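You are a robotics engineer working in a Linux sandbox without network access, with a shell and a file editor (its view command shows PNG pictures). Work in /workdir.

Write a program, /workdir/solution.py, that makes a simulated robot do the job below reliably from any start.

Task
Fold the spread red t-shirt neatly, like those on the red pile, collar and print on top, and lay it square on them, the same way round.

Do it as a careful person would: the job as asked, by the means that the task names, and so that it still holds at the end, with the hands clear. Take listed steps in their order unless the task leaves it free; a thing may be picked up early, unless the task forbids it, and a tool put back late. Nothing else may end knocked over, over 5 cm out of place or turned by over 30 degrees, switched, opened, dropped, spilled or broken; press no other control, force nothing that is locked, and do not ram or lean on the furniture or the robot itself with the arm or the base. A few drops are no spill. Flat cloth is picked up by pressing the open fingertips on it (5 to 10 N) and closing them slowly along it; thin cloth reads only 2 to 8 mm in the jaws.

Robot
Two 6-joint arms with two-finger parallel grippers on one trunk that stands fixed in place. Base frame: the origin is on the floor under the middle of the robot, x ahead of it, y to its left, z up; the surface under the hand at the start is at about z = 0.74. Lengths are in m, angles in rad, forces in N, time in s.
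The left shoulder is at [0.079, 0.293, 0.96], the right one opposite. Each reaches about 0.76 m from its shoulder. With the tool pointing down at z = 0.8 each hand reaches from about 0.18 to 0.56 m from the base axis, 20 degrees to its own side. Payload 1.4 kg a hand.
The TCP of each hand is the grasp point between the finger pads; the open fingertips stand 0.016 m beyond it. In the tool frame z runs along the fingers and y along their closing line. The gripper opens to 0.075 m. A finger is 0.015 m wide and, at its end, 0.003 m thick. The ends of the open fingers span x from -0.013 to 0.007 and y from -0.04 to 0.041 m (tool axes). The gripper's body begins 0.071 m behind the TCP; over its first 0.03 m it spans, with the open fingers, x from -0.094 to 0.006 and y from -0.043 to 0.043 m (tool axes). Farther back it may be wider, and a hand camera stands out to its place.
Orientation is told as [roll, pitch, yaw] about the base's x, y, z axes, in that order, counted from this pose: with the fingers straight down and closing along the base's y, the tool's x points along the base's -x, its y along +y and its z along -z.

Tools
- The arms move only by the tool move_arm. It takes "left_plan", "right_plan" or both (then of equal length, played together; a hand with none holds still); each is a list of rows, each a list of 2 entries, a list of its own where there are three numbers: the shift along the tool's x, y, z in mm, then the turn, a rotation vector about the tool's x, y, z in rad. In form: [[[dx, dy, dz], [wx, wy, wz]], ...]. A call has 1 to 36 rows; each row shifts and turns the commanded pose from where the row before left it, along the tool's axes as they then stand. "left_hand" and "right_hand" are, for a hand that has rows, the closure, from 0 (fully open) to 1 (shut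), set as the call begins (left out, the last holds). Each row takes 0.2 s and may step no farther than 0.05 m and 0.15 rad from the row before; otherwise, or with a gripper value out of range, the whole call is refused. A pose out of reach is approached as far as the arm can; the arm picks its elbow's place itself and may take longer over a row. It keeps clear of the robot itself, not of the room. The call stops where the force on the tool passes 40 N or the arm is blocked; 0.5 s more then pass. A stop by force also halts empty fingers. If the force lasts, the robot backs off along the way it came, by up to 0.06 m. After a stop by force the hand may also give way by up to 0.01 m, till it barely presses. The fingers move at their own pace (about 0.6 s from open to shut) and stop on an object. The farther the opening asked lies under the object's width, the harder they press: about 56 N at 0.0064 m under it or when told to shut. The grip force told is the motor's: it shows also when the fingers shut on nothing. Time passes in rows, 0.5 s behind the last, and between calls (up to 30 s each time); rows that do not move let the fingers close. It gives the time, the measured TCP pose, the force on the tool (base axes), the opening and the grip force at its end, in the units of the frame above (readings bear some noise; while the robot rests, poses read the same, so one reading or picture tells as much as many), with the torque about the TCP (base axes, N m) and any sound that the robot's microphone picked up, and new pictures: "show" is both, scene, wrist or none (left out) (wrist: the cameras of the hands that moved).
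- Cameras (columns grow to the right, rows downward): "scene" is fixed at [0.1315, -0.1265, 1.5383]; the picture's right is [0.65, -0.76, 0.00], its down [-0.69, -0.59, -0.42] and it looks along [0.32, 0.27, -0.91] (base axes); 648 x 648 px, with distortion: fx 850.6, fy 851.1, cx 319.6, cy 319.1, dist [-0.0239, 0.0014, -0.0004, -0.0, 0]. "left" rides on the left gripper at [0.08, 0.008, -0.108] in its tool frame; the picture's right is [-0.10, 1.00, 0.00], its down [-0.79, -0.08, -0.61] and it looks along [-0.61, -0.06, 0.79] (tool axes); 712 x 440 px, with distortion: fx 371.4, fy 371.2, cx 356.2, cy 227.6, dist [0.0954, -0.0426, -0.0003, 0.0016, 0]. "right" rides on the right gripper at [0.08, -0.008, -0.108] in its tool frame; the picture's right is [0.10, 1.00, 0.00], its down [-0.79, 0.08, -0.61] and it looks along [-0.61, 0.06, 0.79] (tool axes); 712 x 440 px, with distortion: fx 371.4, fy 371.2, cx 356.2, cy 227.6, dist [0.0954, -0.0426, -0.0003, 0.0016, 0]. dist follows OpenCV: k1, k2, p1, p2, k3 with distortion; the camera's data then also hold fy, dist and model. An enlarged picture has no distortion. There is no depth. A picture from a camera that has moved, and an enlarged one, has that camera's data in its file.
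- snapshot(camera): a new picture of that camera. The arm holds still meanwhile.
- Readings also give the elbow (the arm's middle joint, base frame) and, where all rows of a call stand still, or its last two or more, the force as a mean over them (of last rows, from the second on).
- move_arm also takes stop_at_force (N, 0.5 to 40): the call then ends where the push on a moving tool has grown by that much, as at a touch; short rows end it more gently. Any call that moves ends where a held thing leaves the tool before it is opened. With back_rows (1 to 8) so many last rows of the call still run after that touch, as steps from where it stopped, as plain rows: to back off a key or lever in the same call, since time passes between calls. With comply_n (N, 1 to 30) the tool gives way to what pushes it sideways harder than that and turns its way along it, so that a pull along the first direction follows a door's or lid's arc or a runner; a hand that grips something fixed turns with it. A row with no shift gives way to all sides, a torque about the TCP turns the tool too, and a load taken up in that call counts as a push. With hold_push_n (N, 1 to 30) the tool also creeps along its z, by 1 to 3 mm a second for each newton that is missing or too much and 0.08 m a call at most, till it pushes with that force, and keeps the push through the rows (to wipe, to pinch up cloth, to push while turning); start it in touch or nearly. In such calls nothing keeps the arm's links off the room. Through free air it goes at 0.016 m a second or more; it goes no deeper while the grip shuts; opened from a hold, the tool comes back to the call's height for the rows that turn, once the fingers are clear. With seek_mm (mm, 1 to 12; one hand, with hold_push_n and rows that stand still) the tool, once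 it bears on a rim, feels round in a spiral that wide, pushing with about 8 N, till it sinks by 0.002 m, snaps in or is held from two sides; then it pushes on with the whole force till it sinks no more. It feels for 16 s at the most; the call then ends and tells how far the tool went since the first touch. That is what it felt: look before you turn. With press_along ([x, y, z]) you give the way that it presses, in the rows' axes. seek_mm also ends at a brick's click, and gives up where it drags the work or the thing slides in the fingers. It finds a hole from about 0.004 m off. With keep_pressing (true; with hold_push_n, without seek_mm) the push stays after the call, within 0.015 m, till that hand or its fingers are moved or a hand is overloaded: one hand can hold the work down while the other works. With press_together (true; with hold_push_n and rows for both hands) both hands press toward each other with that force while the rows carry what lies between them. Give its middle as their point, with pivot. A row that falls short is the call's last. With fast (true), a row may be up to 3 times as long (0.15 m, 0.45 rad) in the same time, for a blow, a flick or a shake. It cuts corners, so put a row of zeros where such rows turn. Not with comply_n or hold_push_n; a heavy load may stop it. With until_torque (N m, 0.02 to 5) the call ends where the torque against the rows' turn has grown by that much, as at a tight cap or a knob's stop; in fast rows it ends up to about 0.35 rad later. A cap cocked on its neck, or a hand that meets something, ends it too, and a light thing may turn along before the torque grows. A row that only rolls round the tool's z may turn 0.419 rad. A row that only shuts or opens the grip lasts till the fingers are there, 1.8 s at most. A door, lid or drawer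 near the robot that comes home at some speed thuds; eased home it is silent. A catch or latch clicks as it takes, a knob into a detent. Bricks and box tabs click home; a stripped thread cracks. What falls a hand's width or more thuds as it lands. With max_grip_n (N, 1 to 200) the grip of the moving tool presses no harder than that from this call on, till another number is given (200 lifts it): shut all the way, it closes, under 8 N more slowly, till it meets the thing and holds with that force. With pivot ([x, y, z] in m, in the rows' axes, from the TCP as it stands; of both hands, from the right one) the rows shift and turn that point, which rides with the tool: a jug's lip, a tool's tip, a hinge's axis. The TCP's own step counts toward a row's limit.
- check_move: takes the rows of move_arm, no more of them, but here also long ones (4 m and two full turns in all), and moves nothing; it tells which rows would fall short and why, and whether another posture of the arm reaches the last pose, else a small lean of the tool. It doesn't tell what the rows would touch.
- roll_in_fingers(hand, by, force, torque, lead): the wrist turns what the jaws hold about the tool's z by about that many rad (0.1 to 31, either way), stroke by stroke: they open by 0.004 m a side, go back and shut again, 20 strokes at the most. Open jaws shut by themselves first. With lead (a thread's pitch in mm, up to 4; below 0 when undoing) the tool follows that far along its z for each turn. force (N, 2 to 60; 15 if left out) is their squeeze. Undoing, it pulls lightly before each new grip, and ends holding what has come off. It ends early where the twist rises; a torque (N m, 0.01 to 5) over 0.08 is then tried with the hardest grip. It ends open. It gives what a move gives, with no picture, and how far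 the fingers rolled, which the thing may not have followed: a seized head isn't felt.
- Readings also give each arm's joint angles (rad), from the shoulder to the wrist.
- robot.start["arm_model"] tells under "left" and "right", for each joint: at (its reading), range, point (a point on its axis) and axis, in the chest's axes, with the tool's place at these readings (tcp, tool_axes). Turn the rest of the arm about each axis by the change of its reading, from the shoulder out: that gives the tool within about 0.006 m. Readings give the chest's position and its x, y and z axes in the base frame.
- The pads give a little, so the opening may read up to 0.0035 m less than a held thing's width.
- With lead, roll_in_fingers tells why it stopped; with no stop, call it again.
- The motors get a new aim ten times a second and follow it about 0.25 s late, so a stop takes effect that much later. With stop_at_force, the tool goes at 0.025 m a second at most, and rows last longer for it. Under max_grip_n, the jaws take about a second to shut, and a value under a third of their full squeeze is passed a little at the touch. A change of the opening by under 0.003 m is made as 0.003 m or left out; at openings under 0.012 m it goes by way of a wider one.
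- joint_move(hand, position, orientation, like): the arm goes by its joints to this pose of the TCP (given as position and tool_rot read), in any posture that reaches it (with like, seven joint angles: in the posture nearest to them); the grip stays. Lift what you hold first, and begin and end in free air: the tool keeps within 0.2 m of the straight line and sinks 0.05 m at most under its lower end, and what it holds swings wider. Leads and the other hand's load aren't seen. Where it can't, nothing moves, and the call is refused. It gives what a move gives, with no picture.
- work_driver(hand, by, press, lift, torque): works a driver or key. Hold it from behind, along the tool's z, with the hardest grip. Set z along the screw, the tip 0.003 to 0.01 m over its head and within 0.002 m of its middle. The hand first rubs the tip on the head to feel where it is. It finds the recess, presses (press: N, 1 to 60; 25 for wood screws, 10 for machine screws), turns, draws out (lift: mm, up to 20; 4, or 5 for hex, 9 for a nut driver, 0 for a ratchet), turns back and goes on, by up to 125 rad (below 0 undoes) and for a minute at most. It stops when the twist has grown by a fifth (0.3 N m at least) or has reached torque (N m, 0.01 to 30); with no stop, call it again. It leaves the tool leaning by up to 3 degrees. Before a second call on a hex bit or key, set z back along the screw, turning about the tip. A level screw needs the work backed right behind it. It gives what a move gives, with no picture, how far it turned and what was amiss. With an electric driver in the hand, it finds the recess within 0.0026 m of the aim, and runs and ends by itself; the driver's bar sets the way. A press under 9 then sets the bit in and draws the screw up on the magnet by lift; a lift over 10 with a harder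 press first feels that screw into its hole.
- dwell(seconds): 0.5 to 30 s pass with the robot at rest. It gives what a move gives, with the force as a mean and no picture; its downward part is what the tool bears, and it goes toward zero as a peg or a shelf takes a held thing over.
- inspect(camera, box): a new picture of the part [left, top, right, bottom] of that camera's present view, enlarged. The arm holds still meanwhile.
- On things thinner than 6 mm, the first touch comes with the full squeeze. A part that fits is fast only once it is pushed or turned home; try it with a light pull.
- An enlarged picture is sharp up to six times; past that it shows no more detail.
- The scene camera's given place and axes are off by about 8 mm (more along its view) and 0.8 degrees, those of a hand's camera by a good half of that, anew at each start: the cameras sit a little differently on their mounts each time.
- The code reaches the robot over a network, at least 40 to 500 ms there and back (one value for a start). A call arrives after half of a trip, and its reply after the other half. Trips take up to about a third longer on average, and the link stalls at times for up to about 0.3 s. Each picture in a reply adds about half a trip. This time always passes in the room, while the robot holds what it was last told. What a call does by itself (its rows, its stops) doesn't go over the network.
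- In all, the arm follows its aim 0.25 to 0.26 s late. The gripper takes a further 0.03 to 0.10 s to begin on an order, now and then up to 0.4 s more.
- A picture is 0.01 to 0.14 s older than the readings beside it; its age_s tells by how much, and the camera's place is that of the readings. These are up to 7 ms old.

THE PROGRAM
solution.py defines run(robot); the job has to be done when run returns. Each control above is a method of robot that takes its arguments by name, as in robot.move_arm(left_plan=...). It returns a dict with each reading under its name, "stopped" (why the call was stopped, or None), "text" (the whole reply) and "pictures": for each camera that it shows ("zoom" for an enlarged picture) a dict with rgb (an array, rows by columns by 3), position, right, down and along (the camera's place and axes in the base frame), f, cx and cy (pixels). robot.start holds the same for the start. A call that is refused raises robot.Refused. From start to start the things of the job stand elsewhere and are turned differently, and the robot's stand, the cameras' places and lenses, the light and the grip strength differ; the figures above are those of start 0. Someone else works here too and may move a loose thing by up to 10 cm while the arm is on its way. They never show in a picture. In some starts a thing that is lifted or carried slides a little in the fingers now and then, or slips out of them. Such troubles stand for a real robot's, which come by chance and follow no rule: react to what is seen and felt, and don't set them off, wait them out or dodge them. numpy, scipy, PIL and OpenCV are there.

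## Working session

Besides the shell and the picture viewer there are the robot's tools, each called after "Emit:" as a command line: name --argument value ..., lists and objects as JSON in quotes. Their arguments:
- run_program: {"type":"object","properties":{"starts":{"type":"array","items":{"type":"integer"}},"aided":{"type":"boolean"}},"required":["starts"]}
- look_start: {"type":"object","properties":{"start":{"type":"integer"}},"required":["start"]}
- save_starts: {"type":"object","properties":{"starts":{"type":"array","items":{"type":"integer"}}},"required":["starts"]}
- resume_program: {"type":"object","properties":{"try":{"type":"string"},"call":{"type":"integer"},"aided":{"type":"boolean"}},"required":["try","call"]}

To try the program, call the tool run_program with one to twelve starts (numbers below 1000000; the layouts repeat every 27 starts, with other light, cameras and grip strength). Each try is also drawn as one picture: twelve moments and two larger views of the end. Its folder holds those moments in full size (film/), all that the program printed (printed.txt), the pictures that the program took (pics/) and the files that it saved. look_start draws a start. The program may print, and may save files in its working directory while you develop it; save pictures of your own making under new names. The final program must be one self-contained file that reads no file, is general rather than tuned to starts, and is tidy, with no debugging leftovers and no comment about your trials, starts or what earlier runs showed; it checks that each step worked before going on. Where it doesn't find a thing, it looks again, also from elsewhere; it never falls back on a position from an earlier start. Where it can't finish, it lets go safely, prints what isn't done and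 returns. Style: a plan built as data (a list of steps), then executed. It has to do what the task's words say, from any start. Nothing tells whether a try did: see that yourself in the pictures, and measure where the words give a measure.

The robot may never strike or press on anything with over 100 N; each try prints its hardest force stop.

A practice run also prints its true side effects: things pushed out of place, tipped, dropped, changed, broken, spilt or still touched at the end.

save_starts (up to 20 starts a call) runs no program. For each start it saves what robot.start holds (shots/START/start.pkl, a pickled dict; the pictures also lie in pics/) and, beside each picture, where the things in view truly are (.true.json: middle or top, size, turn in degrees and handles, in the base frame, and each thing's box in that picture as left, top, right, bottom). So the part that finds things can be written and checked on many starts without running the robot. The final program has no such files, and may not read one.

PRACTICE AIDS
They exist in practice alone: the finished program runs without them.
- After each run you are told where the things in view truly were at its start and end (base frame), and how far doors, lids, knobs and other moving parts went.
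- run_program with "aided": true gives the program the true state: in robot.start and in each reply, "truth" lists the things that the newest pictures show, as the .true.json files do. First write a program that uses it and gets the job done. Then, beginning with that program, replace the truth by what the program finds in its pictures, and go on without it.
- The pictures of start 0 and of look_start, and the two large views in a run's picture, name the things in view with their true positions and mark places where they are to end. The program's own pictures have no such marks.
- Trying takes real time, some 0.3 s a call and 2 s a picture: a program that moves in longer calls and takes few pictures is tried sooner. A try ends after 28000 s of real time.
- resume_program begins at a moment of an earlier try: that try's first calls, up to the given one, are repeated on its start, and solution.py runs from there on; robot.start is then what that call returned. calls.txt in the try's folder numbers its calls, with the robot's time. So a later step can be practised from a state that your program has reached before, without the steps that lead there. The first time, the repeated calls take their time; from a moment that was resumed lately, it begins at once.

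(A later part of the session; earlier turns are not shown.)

View /workdir/dev/m.png

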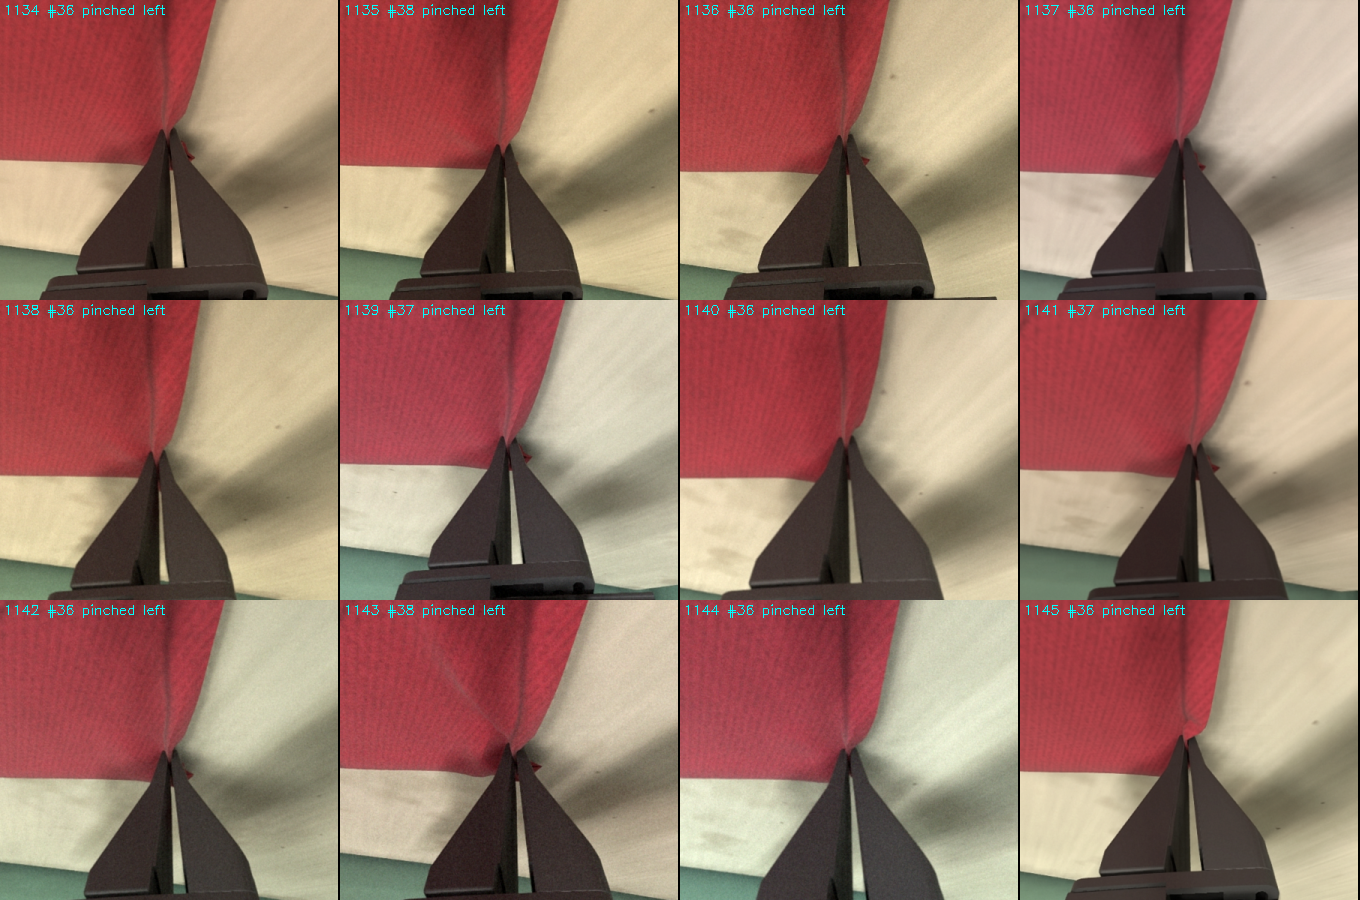

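```bash
cd /workdir && wc -l src/*.py dev/wrap.py && cat src/c_job.py
```

```text
  324 src/a_motion.py
  308 src/b_vision.py
  635 src/c_job.py
   56 dev/wrap.py
 1323 total


# ---------------------------------------------------------------- where to press on cloth to slide it

SIGN = {"left": 1, "right": -1}
SHOULDERS = {"left": np.array([0.079, 0.293]), "right": np.array([0.079, -0.293])}
REACH = 0.56                                # of a hand on the table, from its shoulder
PATCH = 0.015


def cuts(cells, velocity):
    """Straight cuts through sliding cloth, as rows of normal, offset and the push that has to cross
    the cut if no hand lies beyond it. Cloth buckles where that push is great."""
    drag = velocity / (np.linalg.norm(velocity, axis=1, keepdims=True) + 1e-9)
    rows = []
    for angle in np.arange(24) * np.pi / 12:
        (depth, side), (push, shear) = (cells @ spin(angle)).T, (drag @ spin(angle)).T
        for offset in np.arange(depth.min() + 0.02, depth.max() - 0.02, 0.02):
            line, beyond = side[np.abs(depth - offset) < 0.75 * PATCH], depth > offset
            ends = np.array([[line.min() - PATCH / 2], [line.max() + PATCH / 2]])
            moments = (side[beyond] - ends) @ push[beyond] - (depth[beyond] - offset) @ shear[beyond]
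            rows.append([*unit(angle), offset, 1.5 * PATCH * (moments / (line - ends).sum(axis=1)).max()])
    return np.array(rows)


def passing(points, start, ends):
    """How near the lines from the start to the ends come to the points, and on which side these lie."""
    line, off = ends - start, points - start
    share = np.clip((off * line).sum(-1) / (line * line).sum(-1), 0, 1)
    return (np.linalg.norm(off - share[..., None] * line, axis=-1),
            line[..., 0] * off[..., 1] - line[..., 1] * off[..., 0])


def pressing_spots(shape, target):
    """For each hand the spot of the cloth, within reach all the way, that pulls the rest along best."""
    cells = np.stack(np.meshgrid(*[np.arange(-22, 23) * PATCH] * 2), -1).reshape(-1, 2)
    depth = shape.moved(np.zeros(2), 0.0).distance(cells)
    cells, spots = cells[depth < 0], cells[depth < -0.02]
    shift, turning = target.middle - shape.middle, (target.heading - shape.heading) * cells[:, ::-1] * [-1, 1]
    table = np.vstack([cuts(cells, turning + shift @ spin(shape.toward(target, share).heading))
                       for share in (0.1, 0.9)])
    unheld = 1.0 * (spots @ table[:, :2].T < table[:, 2] + 0.01)
    places = np.array([s.middle + spots @ spin(s.heading).T for s in (shape, shape.toward(target, 0.5), target)])
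    left, right = (np.flatnonzero(((np.linalg.norm(places - SHOULDERS[h], axis=-1) < REACH)
                                   & (places[..., 0] > PLATE_FRONT + 0.06)).all(axis=0)) for h in HANDS)
    if not (len(left) and len(right)):
        return None
    at_left, at_right = places[:, left, None], places[:, None, right]
    near_left, side_left = passing(at_right, SHOULDERS["left"], at_left)
    near_right, side_right = passing(at_left, SHOULDERS["right"], at_right)
    apart = np.linalg.norm(at_left - at_right, axis=-1)[0]
    clash = ((np.minimum(near_left, near_right) < 0.08) | ((side_left > 0) & (side_right < 0))).any(axis=0)
    cost = ((unheld[left] * np.maximum(table[:, 3], 0) ** 5) @ unheld[right].T) ** 0.2 - 0.03 * apart
    cost[clash | (apart < 0.2)] = np.inf
    i, j = np.unravel_index(cost.argmin(), cost.shape)
    if not np.isfinite(cost[i, j]):
        return None
    return {"left": spots[left[i]] + [shape.MIDDLE, 0], "right": spots[right[j]] + [shape.MIDDLE, 0]}


# ---------------------------------------------------------------- handling cloth

PARK = {h: Goal([0.33, 0.44 * s], 0.95, yaw=-1.1 * s, firm=0.05) for h, s in SIGN.items()}
NEARLY_SHUT = 0.006
EMPTY = 0.0005                              # jaws that read less hold nothing
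PINCH_PUSH = 6
WIPE = 0.02                                 # by which opening jaws brush the pinched bit of cloth flat


class Grip:
    """A pinch across the cloth's edge, with one finger on the cloth and one on the table beside it."""

    def __init__(self, point, outward, outer, opening, outside=0.013, follow=1.0):
        self.point = point                  # of the edge, in the shape's axes
        self.outward = outward              # the way off the cloth, in the shape's axes
        self.outer = outer                  # the sign, along the tool's y, of the finger on the table
        self.opening = opening
        self.outside = outside              # how far off the edge that finger stands
        self.follow = follow                # 1 keeps the inner finger in place as the jaws shut
        self.drop = 0.002                   # by which the outer fingertip comes down ahead of the inner
        self.tilt = 0.0
        self.least = 0.001                  # what the jaws read when they hold all layers

    def lean(self, drop):
        return -self.outer * drop / self.opening

    def way_out(self, shape):
        return unit(shape.heading + self.outward)

    def goal(self, shape, rise, firm=1.0):
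        return Goal(shape.at(*self.point) + self.way_out(shape) * (self.outside - self.opening / 2),
                    shape.heights[0] + rise, wrap(shape.heading + self.outward - self.outer * np.pi / 2),
                    self.lean(self.drop), self.tilt, care=(2, 30, 1), firm=firm)


class LayeredGrip(Grip):
    """A pinch of several layers, close beside the other hand. It has to be levelled on them by feel."""

    def __init__(self, point, outer, opening, outside, follow, drop, least, bias):
        super().__init__(point, np.pi, outer, opening, outside, follow)
        self.drop, self.tilt, self.least = drop, 0.45, least
        self.bias = bias                    # by which the outer fingertip is set lower than level


class Handler:
    """Looks at the shirt and the pile, and slides, pinches, carries and lets go of cloth."""

    def __init__(self, robot):
        self.body = Body(robot)
        self.eyes = Eyes(self.body)
        self.shirt = None
        self.pile = None
        self.seen = []                      # the views of the last look with the arms aside

    def glance(self, goals, show="wrist", **options):
        self.body.move(goals, show=show, **options)
        return self.eyes.views()

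    def overlook(self, place):
        """Views of this place from each hand that gets over it, one after the other."""
        views = []
        for hand in HANDS:
            way = place - SHOULDERS[hand]
            if np.linalg.norm(way) < REACH + 0.02:
                bearing = np.arctan2(way[1], way[0])
                goal = Goal(place - 0.08 * unit(bearing), 0.97, bearing, tilt=-0.3, firm=0.1)
                views += [v for v in self.glance({**PARK, hand: goal}, gaps={hand: NEARLY_SHUT}) if v.name == hand]
        return views

    def find(self, shape, others, closely=False):
        """Takes the arms aside and finds the shape anew; from nearby too, if that is asked or needed."""
        self.seen = self.glance(PARK, show="both")
        places = [[shape.middle] * closely, [shape.middle], [shape.middle + [0, y] for y in (-0.12, 0.12)]]
        for look_from, enough in zip(places, (0.6, 0.45, 0.35)):
            self.seen += [view for place in look_from for view in self.overlook(place)]
            found = self.eyes.search(self.seen, shape, 0.2, 0.8, others)
            if found:
                found, share = self.eyes.refine(self.seen, found, others)
                NOTE(self, "found", share)
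                if share > enough:
                    return found
        raise Failure("the cloth is not to be seen in the shape that it should have")

    def find_shirt(self):
        self.shirt = self.find(self.shirt, [self.pile])
        NOTE(self, "look", self.eyes.astray(self.seen, self.shirt, [self.pile]))

    def find_pile(self):
        self.note_pile(self.find(self.pile, [self.shirt] if self.shirt else [], closely=True))
        NOTE(self, "pile")

    def note_pile(self, pile):
        self.pile = pile
        half = np.r_[0.122, 0.108, pile.heights[1] + 0.01 - TABLE_Z]
        self.body.planner.obstacles = [(np.r_[pile.middle, TABLE_Z], half)]

    def track(self, views, swing, **options):
        """The shirt's place fitted anew, with its sizes kept, and the share of the borders that it meets."""
        spread = np.r_[0.02, 0.02, swing, 0 * self.shirt.sizes]
        return self.eyes.refine(views, self.shirt, [self.pile], spread, **options)

    def approach(self, waypoints, shape, **options):
        """Brings the hands to just above their work, and makes sure that it is still there."""
        self.body.move(waypoints, show="both", **options)
        if self.body.reading["stopped"]:
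            raise Setback("an arm was stopped on its way")
        views = self.eyes.views()
        NOTE(self, "approached", self.eyes.bare(views, shape))
        if self.eyes.bare(views, shape) > 0.003:
            raise Setback("the cloth has been moved")
        return views

    def downward(self, hands):
        """The way to the table in the tools' axes."""
        way = -sum(self.body.pose(h)[1][2] for h in hands)
        return (way / np.linalg.norm(way)).tolist()

    def press(self, hands, force):
        """Lets the hands sink till they bear on the table with this force."""
        body = self.body
        for rows in (10, 4, 4, 4, 4, 4):
            before = {h: body.tip(h)[2] for h in hands}
            body.wait(hands, rows, hold_push_n=force, press_along=self.downward(hands))
            if all(before[h] - 0.004 < body.tip(h)[2] < TABLE_Z + 0.018 for h in hands):
                return

    def drag(self, stages, push):
        """Takes hands that bear on the table through the stages, and makes up for what they trail."""
        body = self.body
        body.shove(stages, 0.02, hold_push_n=push)
        for hand, goal in stages[-1].items():
            goal.tip[2] = body.tip(hand)[2]
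        if max(np.linalg.norm(g.tip - body.tip(h)) for h, g in stages[-1].items()) > 0.008:
            body.shove(stages[-1:], 0.02, hold_push_n=push)

    def slide(self, target, spots):
        """Presses a hand on each spot of the shirt and slides it to the target."""
        body, shirt = self.body, self.shirt
        angle, packed = target.heading - shirt.heading, isinstance(shirt, Packet)

        def goals(spots, share, heights, firm=1.0):
            return {h: Goal(shirt.toward(target, share).at(*spots[h]), heights[h], -0.8 * s + (share - 0.5) * angle,
                            care=(1.5, 1, 1), firm=firm) for h, s in SIGN.items()}

        self.approach([goals(spots, 0, dict.fromkeys(HANDS, shirt.heights[-1] + rise), firm)
                       for rise, firm in ((0.09, 0.1), (0.045, 0.5), (0.025, 1.0), (0.015, 1.0))],
                      shirt, gaps=dict.fromkeys(HANDS, NEARLY_SHUT))
        self.press(HANDS, 4 if packed else 3)
        held, heights = {h: shirt.own(body.tip(h)[:2]) for h in HANDS}, {h: body.tip(h)[2] for h in HANDS}
        NOTE(self, "spots", spots, held)
        count = int(abs(angle) / 0.2) + 1
        self.drag([goals(held, (i + 1) / count, heights) for i in range(count)], 4 if packed else 2)
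        ends = {h: body.tip(h)[:2] for h in HANDS}
        body.move({h: body.here(h, rise=0.08, firm=0.3) for h in HANDS})
        self.shirt = target
        self.find_shirt()
        if packed:
            # The outline is nearly square, so a hand that kept its spot has to tell the quarter.
            quarters = [self.shirt.moved(self.shirt.middle, self.shirt.heading + k * np.pi / 2) for k in (0, -1, 1)]
            self.shirt = min(quarters, key=lambda s: min(np.linalg.norm(s.at(*held[h]) - ends[h]) for h in HANDS))
            if self.shirt is not quarters[0]:
                self.find_shirt()

    def place(self, x, y, heading, within, within_turn):
        """Slides the shirt, a quarter turn at a time, till it lies there."""
        for _ in range(6):
            target = self.shirt.changed([x, y, heading, *self.shirt.sizes])
            angle = abs(heading - self.shirt.heading)
            if (np.abs(target.values - self.shirt.values)[:2] < within).all() and angle < within_turn:
                return
            for share in np.array([1, 0.75, 0.5, 0.25]) / max(np.ceil(angle / 1.9), 1):
                spots = pressing_spots(self.shirt, self.shirt.toward(target, share))
                if spots:
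                    break
            else:
                raise Failure("the shirt is out of reach")
            self.slide(self.shirt.toward(target, share), spots)
        raise Failure("the shirt does not slide into place")

    def level(self, grips):
        """Rocks hands that bear on their outer fingertip to the inner one, then to where both bear."""
        body = self.body

        def heights(side):
            return {h: body.tip(h)[2] + side * g.outer * g.opening / 2 * body.pose(h)[1][2, 1]
                    for h, g in grips.items()}

        def rock(drops):
            goals = {h: body.here(h, care=(2, 30, 1)) for h in grips}
            for hand, goal in goals.items():
                goal.angles[1] = grips[hand].lean(drops[hand])
            body.shove([goals] * 4, 0.02, hold_push_n=PINCH_PUSH, press_along=self.downward(grips))

        table = heights(1)
        rock(dict.fromkeys(grips, -0.003))
        cloth = heights(-1)
        rock({h: cloth[h] - table[h] + g.bias for h, g in grips.items()})
        NOTE(self, "level", {h: np.array([cloth[h] - table[h], heights(-1)[h] - cloth[h], heights(1)[h] - table[h]]) * 1000 for h in grips})

    def pinch(self, grips):
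        """Presses the open fingertips on the cloth and shuts them. Tells where the inner ones stood."""
        body = self.body
        views = self.approach([{h: g.goal(self.shirt, rise, firm) for h, g in grips.items()}
                               for rise, firm in ((0.09, 0.1), (0.05, 0.5), (0.032, 1.0), (0.024, 1.0))],
                              self.shirt, gaps={h: g.opening for h, g in grips.items()})
        near = dict.fromkeys(grips, self.shirt)
        for view in views:
            if view.name in grips and isinstance(self.shirt, Shirt):
                shape, share = self.track([view], 0.01, focus=(body.tip(view.name)[:2], 0.16))
                near[view.name] = shape if share > 0.5 else self.shirt
        NOTE(self, "hover", {h: self.shirt.own(s.at(*grips[h].point)) - grips[h].point for h, s in near.items()})
        goals = {h: g.goal(near[h], 0.014) for h, g in grips.items()}
        body.move(goals)
        body.settle(goals, within=0.005)
        self.press(grips, PINCH_PUSH)
        layered = {h: g for h, g in grips.items() if isinstance(g, LayeredGrip)}
        if layered:
            self.level(layered)
        before, ways = {h: body.tip(h)[:2] for h in grips}, {h: g.way_out(self.shirt) for h, g in grips.items()}
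        poses = {}
        for hand, grip in grips.items():
            (p, R), shift = body.aim[hand], np.r_[ways[hand], 0] * grip.follow * (NEARLY_SHUT - grip.opening) / 2
< truncated lines 289-360 >
..., z, lean, ahead=0.0, higher=0.0):
            return {h: Goal(shape.at(along + s * ahead, off + s * span), z + s * higher,
                            wrap(shape.heading - s * np.pi / 2), s * lean, tilts[h], care=(2, 1, 2))
                    for h, s in SIGN.items()}

        return goals


# ---------------------------------------------------------------- the steps

# Poses from which the left hand, and mirrored the right, view the spread shirt: along, across, z, yaw, tilt.
SURVEY = [(0.20, 0.21, 0.90, -1.9, 0.3), (0.08, 0.17, 0.90, -0.9, 0.0), (0.07, 0.15, 0.85, 0.0, -0.1),
          (0.20, 0.14, 0.90, 1.0, 0.0), (0.30, 0.16, 0.84, -0.4, 0.1)]
# Where the hands look from, one pair of places after the other, till shirt and pile are found.
LOOKOUTS = [((0.33, 0.44), (0.3, -0.46)), ((0.33, 0.2), (0.33, -0.25)), ((0.42, 0.25), (0.36, -0.6))]
PILE_TOP = TABLE_Z + 0.041
PILE_NEAR = -0.13                           # the y at which both hands reach the pile
FOLDED = 0.245                              # the length of a folded shirt

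# How a hand folds its part of a side in: the point of the edge that it takes and that edge's slant, the line
# that it mirrors the point on, how far it pulls toward the hem, its arc's height, and its wipe at the end.
Flap = namedtuple("Flap", "point slant line pull arc wipe")
CUFF = Flap((0.3595, 0.269), -0.53, 0.116, 0.012, 0.115, 0.03)
SEAM = Flap((0.022, 0.182), 0.0, 0.099, 0.009, 0.05, WIPE)
DRAWN_TO = 0.088                            # the x that the hem's place is drawn to as the hem is lifted
HEM_LEAST = 0.0019
HEM_END = 0.507                             # from where the hem was to where it is laid
HEM_TAUT, CREASE_TAUT = 0.008, 0.006
TRIM = 0.002                                # by which the left hand is kept back against the right


class Job(Handler):
    def __init__(self, robot):
        super().__init__(robot)
        self.home = None                    # where the pile stood before it was pushed

    def survey(self):
        """Finds shirt and pile, and calibrates cameras and arms on the shirt's outline."""
        spread = Shirt([0.22, 0, 0] + [OPEN] * 4, (TABLE_Z + 0.002,))
        stack = Packet([0.35, -0.46, 0, 0.226, 0.2, 0.09], (TABLE_Z + 0.008, PILE_TOP - 0.006))
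        first = []
        for left, right in LOOKOUTS:
            first += self.glance({"left": Goal(left, 0.95, yaw=-1.1, firm=0.05),
                                  "right": Goal(right, 0.96, tilt=-0.45, firm=0.1)}, show="both")
            shirt = self.eyes.search(first, spread, 0.35, 0.8)
            pile = shirt and self.eyes.search(first, stack, 0.3, 0.0, [shirt])
            if pile:
                break
        else:
            raise Failure("the pile is not to be seen" if shirt else "the shirt is not to be seen")
        views = list(first)
        for along, across, z, yaw, tilt in SURVEY:
            x, y = shirt.at(along)
            views += self.glance({h: Goal([max(x, 0.29), np.clip(y, -0.08, 0.08) + s * across], z, s * yaw, 0, tilt,
                                          firm=0.1) for h, s in SIGN.items()})
        shirt, share = self.eyes.calibrate(views, shirt, [pile])
        if share < 0.55:
            raise Setback("the views of the shirt do not agree")
        self.shirt, self.seen = shirt, first
        self.note_pile(self.eyes.refine(first, pile, [shirt], np.r_[0.03, 0.03, 0.1, 0, 0, 0])[0])
        NOTE(self, "survey", share, np.degrees(self.eyes.errors["left"][6:]), np.degrees(self.eyes.errors["right"][6:]))
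        if self.eyes.printed(first, shirt) > 0.001:
            raise Failure("the shirt lies with its print up")

    def fold_side(self, side):
        """One hand takes the cuff, the other the side seam at the hem, and both swing that side over."""
        body = self.body
        flaps = dict(zip(HANDS[::side], (CUFF, SEAM)))
        held = self.hold(lambda _: {h: Grip(np.multiply(f.point, [1, side]), side * (np.pi / 2 - f.slant), side, 0.036)
                                    for h, f in flaps.items()})
        shirt = self.shirt
        begin = {h: shirt.own(body.tip(h)[:2]) for h in HANDS}
        end = {h: np.array([held[h][0] - f.pull, 2 * side * f.line - held[h][1]]) for h, f in flaps.items()}
        second = (shirt.sizes < OPEN / 2).any()

        def goals(angle):
            share = (1 - np.cos(angle)) / 2
            return {h: Goal(shirt.at(*(begin[h] + share * (end[h] - begin[h]))),
                            TABLE_Z + 0.012 + share * (0.016 if second and f is CUFF else 0.01) + f.arc * np.sin(angle),
                            shirt.heading - side * f.slant * np.cos(angle), care=(1, 1, 0.5)) for h, f in flaps.items()}

        arc = [goals(angle) for angle in np.linspace(0, np.pi, 11)]
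        self.try_lift(arc[1:4], stride=0.03)
        self.carry(arc[4:9], stride=0.03)
        self.carry(arc[9:], stride=0.03)
        body.settle(arc[-1], within=0.004)
        NOTE(self, "over", {h: shirt.own(body.tip(h)[:2]) - end[h] for h in HANDS})
        self.release({h: unit(shirt.heading - side * np.pi / 2) * f.wipe for h, f in flaps.items()}, 0.02)
        self.shirt = Shirt(shirt.values, (TABLE_Z + 0.002, TABLE_Z + 0.007))
        self.shirt.sizes[1 - side:3 - side] = 0.1
        self.find_shirt()

    def fold_hem(self):
        """Lifts the hem high, which draws the collar within reach, and lays the hem on the collar."""
        body, opening, outside = self.body, 0.04, 0.013
        self.hold(lambda shirt: {h: LayeredGrip((0, s * (shirt.edge(s, 0) - 0.02)), -s, opening, outside, 0, 0.0045, HEM_LEAST, 0)
                                 for h, s in SIGN.items()})
        shirt = self.shirt
        start, off = shirt.own((body.tip("left")[:2] + body.tip("right")[:2]) / 2)
        off += sum(s * (shirt.edge(s, SHOULDER) - shirt.edge(s, 0)) for s in (1, -1)) / 2
        self.try_lift([{h: body.here(h, rise=0.04) for h in HANDS}])
        goals = self.abreast(HEM_TAUT, off)
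        self.shirt = shirt.moved(shirt.at(Shirt.MIDDLE + DRAWN_TO - shirt.values[0]), shirt.heading)
        self.carry([goals(shirt, start - 0.01, 0.86, 0), goals(self.shirt, 0.163, 0.99, 0),
                    goals(self.shirt, 0.275, 0.96, 0)], stride=0.025, show="both")
        self.shirt = self.track(self.eyes.views(), 0.02, within=0.08, focus=(self.shirt.at(0.5), 0.15))[0]
        NOTE(self, "lifted")
        end = HEM_END - (opening - outside)
        self.carry([goals(self.shirt, *way) for way in
                    ((end - 0.125, 0.895, 0), (end - 0.07, 0.833, 0.2), (end - 0.03, 0.795, 0.2))],
                   stride=0.025, show="both")
        self.shirt = self.track(self.eyes.views(), 0.02, focus=(self.shirt.at(0.5), 0.15))[0]
        NOTE(self, "over")
        last = goals(self.shirt, end, 0.77, 0.2)
        self.carry([last], stride=0.012)
        body.settle(last, within=0.005)
        self.release(dict.fromkeys(HANDS, unit(self.shirt.heading) * WIPE))
        self.shirt = Packet([*self.shirt.at(HEM_END - FOLDED / 2), self.shirt.heading, FOLDED, 0.205, 0.0],
                            (TABLE_Z + 0.008, TABLE_Z + 0.022))
        self.find_shirt()

    def push_pile(self, y, within):
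        """Pushes the pile sideways with the right hand's open fingertips, low down on its side."""
        body = self.body
        for _ in range(3):
            pile, side = self.pile, np.sign(y - self.pile.middle[1])
            if abs(y - pile.middle[1]) < within:
                return

            def goal(y, back, z, firm=1.0):
                return {"right": Goal([pile.middle[0], y - side * (pile.edge(0) + 0.009 + back)], z,
                                      -side * (np.pi / 2 + 0.04), 0, -0.12, care=(10, 10, 1), firm=firm)}

            beside = pile.middle[1]
            self.approach([goal(beside, 0.035, 0.9, 0.1), goal(beside, 0.035, 0.84, 0.5)], pile, gaps={"right": MAX_GAP})
            body.move([goal(beside, 0.035, 0.775), goal(beside, 0.035, 0.76)])
            self.press(["right"], 3)
            low = body.tip("right")[2] + 0.012
            body.planner.obstacles = []
            body.move([goal(beside, 0.035, low + 0.005), goal(beside, 0.015, low), goal(y, 0, low)], stride=0.015)
            reached = y + body.tip("right")[1] - goal(y, 0, low)["right"].tip[1]
            NOTE(self, "pushed", reached - y)
            body.move([goal(reached, 0.025, low + 0.008), goal(reached, 0.05, 0.9, 0.1)])
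            self.note_pile(pile.moved(np.array([pile.middle[0], reached]), 0.0))
            self.find_pile()

    def fetch_pile(self):
        self.find_pile()
        if self.home is None:
            self.home = self.pile.middle
        self.push_pile(PILE_NEAR, 0.04)

    def lay_on_pile(self):
        """Takes the packet by its crease and drapes it on the pile from the far end, front up."""
        body, opening, outside = self.body, 0.05, 0.016
        self.find_shirt()

        def grips(packet):
            crease = -packet.sizes[0] / 2
            return {h: LayeredGrip((crease, -s * (packet.edge(crease) - 0.017)), s, opening, outside, 1, 0.007, 0.0034, -0.001)
                    for h, s in SIGN.items()}

        self.hold(grips)
        packet = self.shirt.moved(self.shirt.middle, self.shirt.heading - np.pi)
        start, off = packet.own((body.tip("left")[:2] + body.tip("right")[:2]) / 2)
        self.try_lift([{h: body.here(h, rise=0.045) for h in HANDS}], show="scene")
        if self.eyes.bare(self.eyes.views(), self.pile) > 0.003:
            body.move({h: body.here(h, rise=TABLE_Z + 0.015 - body.tip(h)[2]) for h in HANDS})
            raise Setback("the pile has been moved")
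        NOTE(self, "raised", self.eyes.bare(self.eyes.views(), self.pile))
        goals, bite = self.abreast(CREASE_TAUT, off), opening - outside
        pile = self.pile.moved(self.pile.at(0.008, -0.002), self.pile.heading)
        high, far, end = PILE_TOP + FOLDED - bite - 0.039, 0.117, 0.6 * bite - 0.117
        way = [goals(packet, start, 0.88, 0.05), goals(packet, start + 0.02, high + 0.045, 0.1, 0, -TRIM)]
        way += [goals(pile, along, z, 0.1, TRIM, -TRIM) for along, z in
                ((far + 0.03, high + 0.045), (far + 0.03, high), (far - 0.05, high - 0.02),
                 (0.0, PILE_TOP + 0.115), (end + 0.04, PILE_TOP + 0.05))]
        last = goals(pile, end, PILE_TOP + 0.02, 0.1, TRIM)
        self.carry(way, stride=0.036, show="both")
        NOTE(self, "nearly")
        self.carry([last], stride=0.018)
        body.settle(last, within=0.004)
        self.shirt = Packet([*pile.values[:3], *packet.sizes], (PILE_TOP + 0.008, PILE_TOP + 0.022))  # DEV
        NOTE(self, "draped")
        self.release(dict.fromkeys(HANDS, unit(pile.heading) * -WIPE), 0.035)
        self.glance(PARK, show="both")  # DEV
        NOTE(self, "laid")
        self.shirt = None
        self.note_pile(Packet(self.pile.values, (self.pile.heights[0], PILE_TOP + 0.022)))
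        self.find_pile()

    def return_pile(self):
        self.push_pile(self.home[1], 0.015)

    def park(self):
        self.body.move(PARK, gaps=dict.fromkeys(HANDS, MAX_GAP))
        self.glance(PARK)  # DEV
        NOTE(self, "end")

    def is_spread(self):
        return self.eyes.astray(self.seen, self.shirt, [self.pile]) < 0.002

    def is_strip(self):
        folded = self.shirt.sizes[self.shirt.sizes < OPEN / 2]
        return self.is_spread() and (np.abs(folded - 0.1) < 0.04).all()

    def is_packet(self):
        return self.is_spread() and (np.abs(self.shirt.sizes[:2] - [FOLDED, 0.205]) < 0.045).all()

    def pile_is_near(self):
        return abs(self.pile.middle[1] - PILE_NEAR) < 0.04 and abs(self.pile.heading) < 0.3

    def lies_on_pile(self):
        NOTE(self, "checked", self.eyes.astray(self.seen, self.pile), self.eyes.printed(self.seen, self.pile))
        return (self.eyes.astray(self.seen, self.pile) < 0.001 and self.eyes.printed(self.seen, self.pile) > 0.0007
                and (np.abs(self.pile.sizes[:2] - [0.23, 0.205]) < 0.035).all())

    def pile_is_home(self):
        return np.linalg.norm(self.pile.middle - self.home) < 0.04 and abs(self.pile.heading) < 0.4

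    def hands_are_clear(self):
        return all(self.body.tip(h)[2] > PILE_TOP + 0.1 for h in HANDS)

    def perform(self, step):
        """Does one step and checks it. After a setback it lets go, looks again and begins anew."""
        for last in (False, False, True):
            try:
                if step.place:
                    NOTE(self, "=== slide " + step.name[-7:])
                    self.place(*step.place)
                NOTE(self, "=== " + step.name)
                step.action(self, *step.arguments)
                break
            except Setback as setback:
                NOTE(self, "setback", setback)
                if last:
                    raise
                self.let_go()
                if self.pile:
                    self.find_pile()
                if self.shirt:
                    self.find_shirt()
        if not step.check(self):
            raise Failure("it does not look as it should")

    def give_up(self):
        """Lets go, puts the pile back if it was moved, and takes the hands away."""
        tasks = [self.let_go] + [self.find_pile, self.return_pile] * (self.home is not None) + [self.let_go, self.park]
        for task in tasks:
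            try:
                task()
            except (Failure, self.body.robot.Refused) as trouble:
                print("Not done either:", task.__name__.replace("_", " "), "-", trouble)


# Where a step needs the shirt: x, y and heading of the hem's middle or the packet's, and the leeway in them.
Place = namedtuple("Place", "x y heading within within_turn")
Step = namedtuple("Step", "name place action arguments check")
TURNED = Place(0.33, 0.14, np.pi, (0.03, 0.025), 0.15)

PLAN = [
    Step("find the shirt and the pile", None, Job.survey, (), Job.is_spread),
    Step("fold the right side in", Place(0.228, 0.06, 0, (0.015, 0.025), 0.08), Job.fold_side, (-1,), Job.is_strip),
    Step("fold the left side in", Place(0.243, -0.06, 0, (0.012, 0.025), 0.08), Job.fold_side, (1,), Job.is_strip),
    Step("fold the hem up to the collar", Place(0.26, -0.035, 0, (0.028, 0.04), 0.11), Job.fold_hem, (), Job.is_packet),
    Step("push the pile within reach of both hands", TURNED, Job.fetch_pile, (), Job.pile_is_near),
    Step("lay the shirt on the pile", None, Job.lay_on_pile, (), Job.lies_on_pile),
    Step("push the pile back", None, Job.return_pile, (), Job.pile_is_home),
    Step("take the hands away", None, Job.park, (), Job.hands_are_clear),
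]


def run(robot):
    job = Job(robot)
    for number, step in enumerate(PLAN):
        try:
            job.perform(step)
        except (Failure, robot.Refused) as trouble:
            print("Could not", step.name + ":", trouble)
            print("Not done:", "; ".join(left.name for left in PLAN[number:-2] or [step]))
            job.give_up()
            return
```

```bash
cd /workdir && cat src/a_motion.py
```

```text
"""Folds the spread t-shirt and lays it on the pile.

The shirt lies on its face. Both sides are folded in, then the hem up to the collar. The packet is
turned round on the table, taken by its crease and draped on the pile, which turns its front up.
The pile stands out of the left hand's reach, so it is pushed nearer for that, and back afterward.
"""

from collections import namedtuple

import cv2
import numpy as np
from scipy.ndimage import map_coordinates
from scipy.spatial.transform import Rotation

HANDS = ("left", "right")
TABLE_Z = 0.74
MAX_GAP = 0.075
TIP = np.array([-0.003, 0.0, 0.016])        # middle of the fingertips, in tool axes
PLATE_FRONT, PLATE_LOW, PLATE_TOP = 0.165, 0.80, 0.868   # the plate that carries the arms
LAG = np.tile([0.003, 0.010, 0.007, 0.004, 0.005, 0.004], 2)   # by which friction holds each joint back

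# Balls that cover an arm: link (upper arm, forearm, wrist, hand), centre in its axes, radius.
BALLS = [(0, .13, 0, 0, .04), (0, .26, 0, 0, .055),
         (1, .077, 0, .02, .037), (1, .14, 0, .035, .04), (1, .2, 0, 0, .035),
         (2, .005, 0, 0, .048), (2, .04, 0, -.08, .03), (2, .071, 0, -.075, .037),
         (2, .046, 0, -.006, .03),
         (3, -.046, 0, -.152, .035), (3, -.046, 0, -.115, .032),
         (3, -.08, .032, -.084, .02), (3, -.08, -.032, -.084, .02),
         (3, -.008, .028, -.08, .018), (3, -.008, -.028, -.08, .018),
         (3, .085, 0, -.108, .02), (3, .035, 0, -.12, .01),
         (3, 0, .025, -.04, .014), (3, 0, -.025, -.04, .014), (3, 0, 0, 0, .015)]
RADII = np.array([ball[4] for ball in BALLS])
BULKY = slice(0, 17)                        # all but the fingers


class Failure(Exception):
    """A step could not be done."""


class Setback(Failure):
    """A step went wrong, but it can be begun again."""


def turn(vector):
    return Rotation.from_rotvec(vector).as_matrix()


def turn_vector(matrix):
    return Rotation.from_matrix(matrix).as_rotvec()


def wrap(angle):
    return (angle + np.pi) % (2 * np.pi) - np.pi


def unit(angle):
    return np.array([np.cos(angle), np.sin(angle)])


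def spin(angle):
    return np.array([unit(angle), unit(angle + np.pi / 2)]).T


def attitude(R):
    """Yaw of the closing line, its slope (lean), and the tool's tilt about it."""
    return np.stack([np.arctan2(-R[..., 0, 1], R[..., 1, 1]),
                     np.arcsin(np.clip(R[..., 2, 1], -1, 1)),
                     np.arctan2(-R[..., 2, 0], -R[..., 2, 2])], -1)


# ---------------------------------------------------------------- moving the arms

class Goal:
    """Where the fingertips are wanted, in which attitude, and how much each part matters."""

    def __init__(self, place, z, yaw=0.0, lean=0.0, tilt=0.0, care=(1.0, 1.0, 1.0), firm=1.0):
        self.tip = np.array([place[0], place[1], z], float)
        self.angles = np.array([yaw, lean, tilt], float)
        self.care = np.array(care, float)
        self.firm = firm


class Arm:
    """Forward kinematics of one arm, for many postures at once."""

    JOINTS = [0, 1, 3, 4, 5, 6]
    SAG = np.array([0, 0.008, 0.005, 0, 0, 0])      # by which each joint gives under the arm's weight
    # The readings are zeroed with the tool over the table, which takes this much off each joint's error.
    ZEROED = np.array([[0, 0.16, 0.31, 0.23, 0, 0], [0, 0, 0, 0, 0, 0], [0, 0.37, 0.2, 0, 0, 0]])

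    def __init__(self, model, chest):
        self.at, self.range, point, axis = (np.array(model[key], float)[self.JOINTS]
                                            for key in ("at", "range", "point", "axis"))
        self.point = point + chest
        axis /= np.linalg.norm(axis, axis=1)[:, None]
        self.cross = np.array([np.cross(np.eye(3), a) for a in axis])
        self.tcp = np.array(model["tcp"]) + chest
        self.axes = Rotation.from_matrix(np.array(model["tool_axes"]).T).as_matrix()
        self.errors = np.zeros(9)           # what the true joint angles and place have over their readings
        p, pitch = self.point, axis[3]
        frames = []
        for origin, x in ((p[1], p[2] - p[1]), (p[2], p[3] - p[2]),
                          (p[3], axis[4] * np.sign(axis[4] @ (p[4] - p[3])))):
            x = x / np.linalg.norm(x)
            frames.append((origin, np.c_[x, pitch, np.cross(x, pitch)]))
        frames.append((self.tcp, self.axes))
        self.balls = np.array([frames[b[0]][0] + frames[b[0]][1] @ b[1:4] for b in BALLS])
        self.ball_joint = np.array([(1, 2, 3, 5)[b[0]] for b in BALLS])

    def reckon(self, postures):
        """Fingertips, tool axes and ball centres for each row of joint angles, as the robot has them."""
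        n = len(postures)
        R, t = np.tile(np.eye(3), (n, 1, 1)), np.zeros((n, 3))
        balls = np.empty((n, len(BALLS), 3))
        for i, K in enumerate(self.cross):
            a = (postures[:, i] - self.at[i])[:, None, None]
            Q = np.eye(3) + np.sin(a) * K + (1 - np.cos(a)) * (K @ K)
            t = t + np.einsum("nij,nj->ni", R, self.point[i] - Q @ self.point[i])
            R = R @ Q
            mine = self.ball_joint == i
            balls[:, mine] = np.einsum("nij,kj->nki", R, self.balls[mine]) + t[:, None]
        return R @ (self.tcp + self.axes @ TIP) + t, R @ self.axes, balls

    def place(self, postures, errors=None):
        """The same as they truly are."""
        errors = self.errors if errors is None else errors
        tip, R, balls = self.reckon(postures + self.SAG + errors[:6])
        shift = self.ZEROED @ errors[:6] + errors[6:]
        return tip + shift, R, balls + shift


class Planner:
    """Finds postures of both arms that meet their goals and keep clear of everything else."""

    def __init__(self, start):
        chest = np.array(start["chest position"])
        self.arms = {h: Arm(start["arm_model"][h], chest) for h in HANDS}
        self.obstacles = []                 # boxes as (middle, half size)

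    @staticmethod
    def joints(q, hand):
        return q[..., :6] if hand == "left" else q[..., 6:]

    def pose(self, q, hand, errors=None):
        """Where the fingertips truly are at these readings, and the tool's axes."""
        tip, R, _ = self.arms[hand].place(self.joints(q, hand)[None], errors)
        return tip[0], R[0]

    def commanded(self, q, hand):
        """The TCP and tool axes that the robot reckons for these joint angles."""
        tip, R, _ = self.arms[hand].reckon(self.joints(q, hand)[None])
        return tip[0] - R[0] @ TIP, R[0]

    def _misfit(self, q, goals, before, stay):
        parts, balls = [stay * (q - before)], []
        for hand, arm in self.arms.items():
            joints = self.joints(q, hand)
            tip, R, centres = arm.place(joints)
            balls.append(centres)
            goal = goals.get(hand)
            if goal is None:
                parts.append(300 * (joints - self.joints(before, hand)))
                continue
            parts += [400 * goal.firm * (tip - goal.tip), goal.care * wrap(attitude(R) - goal.angles)]
            slack = np.minimum(joints - arm.range[:, 0], arm.range[:, 1] - joints)
            parts.append(40 * np.minimum(slack - 0.1, 0))
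            parts.append([1.5, 10] * np.minimum(joints[:, 2:3] - [1.0, 0.62], 0))
            # The robot guards its plate by the readings, so they have to keep clear of it as well.
            x, z = np.minimum(centres, arm.reckon(joints)[2])[:, 2:, 0], centres[:, 2:, 2]
            off = np.stack([x - PLATE_FRONT, np.maximum(z - PLATE_TOP, PLATE_LOW - z)], -1)
            parts.append(200 * np.minimum(self._outside(off) - RADII[2:] - 0.015, 0))
            parts.append(200 * np.minimum(centres[:, BULKY, 2] - RADII[BULKY] - TABLE_Z - 0.02, 0))
            for middle, half in self.obstacles:
                off = np.abs(centres[:, BULKY] - middle) - half
                parts.append(200 * np.minimum(self._outside(off) - RADII[BULKY] - 0.012, 0))
        apart = np.linalg.norm(balls[0][:, :, None] - balls[1][:, None], axis=-1)
        apart = apart - RADII[:, None] - RADII[None]
        parts.append(200 * np.minimum(apart.min(axis=2) - 0.035, 0))
        return np.hstack(parts)

    @staticmethod
    def _outside(off):
        return np.linalg.norm(np.maximum(off, 0), axis=-1) + np.minimum(off.max(axis=-1), 0)

    def solve(self, goals, before, stay=0.3):
        """The twelve joint angles, near those before, that fit the goals best."""
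        q, damping = before.copy(), 1.0
        for _ in range(60):
            r = self._misfit(np.vstack([q, q + 1e-5 * np.eye(12)]), goals, before, stay)
            J = (r[1:] - r[0]).T / 1e-5
            tries = damping * np.array([0.03, 0.3, 3.0, 30.0, 300.0, 3000.0])
            steps = np.array([np.linalg.solve(J.T @ J + d * np.eye(12), -J.T @ r[0]) for d in tries])
            steps *= np.minimum(1, 0.3 / (np.abs(steps).max(axis=1, keepdims=True) + 1e-12))
            costs = (self._misfit(q + steps, goals, before, stay) ** 2).sum(axis=1)
            best = costs.argmin()
            if costs[best] > r[0] @ r[0] - 1e-5:
                break
            q, damping = q + steps[best], float(np.clip(tries[best], 0.1, 1e3))
        return q

    def route(self, waypoints, q, stride):
        """Postures along straight lines through the waypoints (each a goal for the same hands)."""
        postures, last = [], None
        for goals in waypoints:
            here = {h: self.pose(q, h) for h in goals}
            begin = {h: last[h].angles if last else attitude(here[h][1]) for h in goals}
            count = max(max(np.linalg.norm(g.tip - here[h][0]) / stride,
                            abs(g.angles[0] - begin[h][0]) / 0.3,
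                            np.linalg.norm(g.angles[1:] - begin[h][1:]) / 0.14) for h, g in goals.items())
            count = max(1, int(np.ceil(count - 0.05)))
            for i in range(1, count + 1):
                s = i / count
                between = {h: Goal((1 - s) * here[h][0] + s * g.tip, (1 - s) * here[h][0][2] + s * g.tip[2],
                                   *(begin[h] + s * (g.angles - begin[h])), care=g.care, firm=g.firm)
                           for h, g in goals.items()}
                q = self.solve(between, q, stay=0.3 if i < count else 0.1)
                postures.append(q)
            last = goals
        return postures


class Body:
    """Moves the real arms along planned routes and keeps the latest readings."""

    def __init__(self, robot):
        self.robot = robot
        self.reading = robot.start
        self.planner = Planner(robot.start)
        self.commanded = self.planner.commanded
        self.way = np.zeros(12)             # the way that each joint moved last
        self.aim = {h: self.commanded(self.posture(), h) for h in HANDS}
        self.shut = dict.fromkeys(HANDS, False)

    def posture(self):
        return np.concatenate([np.array(self.reading[h + "_joint angles"])[Arm.JOINTS] for h in HANDS])

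    def pose(self, hand):
        return self.planner.pose(self.posture(), hand)

    def tip(self, hand):
        return self.pose(hand)[0]

    def gap(self, hand):
        return self.reading[hand + "_finger_gap"]

    def here(self, hand, shift=(0, 0), rise=0.0, **options):
        """A goal at, or near, where the hand is now."""
        tip, R = self.pose(hand)
        return Goal(tip[:2] + shift, tip[2] + rise, *attitude(R), **options)

    def send(self, rows, gaps=None, **options):
        """One call of move_arm. Tells whether it ran to its end."""
        for hand, gap in (gaps or {}).items():
            options[hand + "_hand"] = float(np.clip(1 - gap / MAX_GAP, 0, 1))
            self.shut[hand] = gap == 0
        self.reading = self.robot.move_arm(**{h + "_plan": r for h, r in rows.items()}, **options)
        done = not self.reading["stopped"] and "out of reach" not in self.reading["text"]
        for hand in rows:
            p, R = self.aim[hand]
            if done and "hold_push_n" in options:
                way = R @ options.get("press_along", [0, 0, 1])
                self.aim[hand] = p + way * ((self.commanded(self.posture(), hand)[0] - p) @ way + 0.003), R
            else:
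                (p1, R1), gain = self.commanded(self.posture() + LAG * self.way, hand), 0.6 if done else 1.0
                self.aim[hand] = p + gain * (p1 - p), R @ turn(gain * turn_vector(R.T @ R1))
        return done

    def wait(self, hands, count=1, **options):
        return self.send({h: [[[0, 0, 0], [0, 0, 0]]] * count for h in hands}, **options)

    def play(self, poses, show="none", **options):
        """Commands equally long lists of (TCP, axes), one for each moving hand."""
        rows, ends = {h: [] for h in poses}, []
        now = {h: self.aim[h] for h in poses}
        for step in zip(*poses.values()):
            step = dict(zip(poses, step))
            shift = {h: p - now[h][0] for h, (p, R) in step.items()}
            twist = {h: turn_vector(now[h][1].T @ R) for h, (p, R) in step.items()}
            count = int(max(max(np.linalg.norm(shift[h]) / 0.049, np.linalg.norm(twist[h]) / 0.148)
                            for h in step)) + 1
            for i in range(count):
                ends.append({})
                for h in step:
                    p, R = now[h]
                    rows[h].append([(1000 * (R @ turn(twist[h] * i / count)).T @ shift[h] / count).tolist(),
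                                    (twist[h] / count).tolist()])
                    ends[-1][h] = p + shift[h] * (i + 1) / count, R @ turn(twist[h] * (i + 1) / count)
            now = step
        for i in range(0, len(ends), 36):
            self.aim.update(ends[i:i + 36][-1])
            if not self.send({h: r[i:i + 36] for h, r in rows.items()},
                             show=show if i + 36 >= len(ends) else "none", **options):
                return False
        return True

    def move(self, waypoints, stride=0.045, **options):
        """Goes through the waypoints, leading each joint by its lag. Tells whether it got through."""
        if isinstance(waypoints, dict):
            waypoints = [waypoints]
        last, poses = self.posture(), {h: [] for h in waypoints[0]}
        for q in self.planner.route(waypoints, last, stride):
            self.way = np.clip(self.way + (q - last) / 0.004, -1, 1)
            last = q
            for hand in poses:
                poses[hand].append(self.commanded(q + LAG * self.way, hand))
        return self.play(poses, **options)

    def shove(self, waypoints, stride, **options):
        """Like move, for hands that bear on something: what the command is ahead of them stays."""
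        first = self.posture()
        postures = self.planner.route(waypoints, first, stride)
        poses = {}
        for hand in waypoints[0]:
            (p0, R0), (p, R) = self.commanded(first, hand), self.aim[hand]
            poses[hand] = [(pi + p - p0, R @ R0.T @ Ri) for pi, Ri in (self.commanded(q, hand) for q in postures)]
        return self.play(poses, **options)

    def settle(self, goals, within=0.003, **options):
        """Makes up for what the soft joints leave short of these goals. Tells what is left."""
        for tried in range(3):
            error = max(np.linalg.norm(g.tip - self.tip(h)) for h, g in goals.items())
            if error < within * (1 + tried / 2) or tried == 2:
                return error
            self.move(goals, **options)
```

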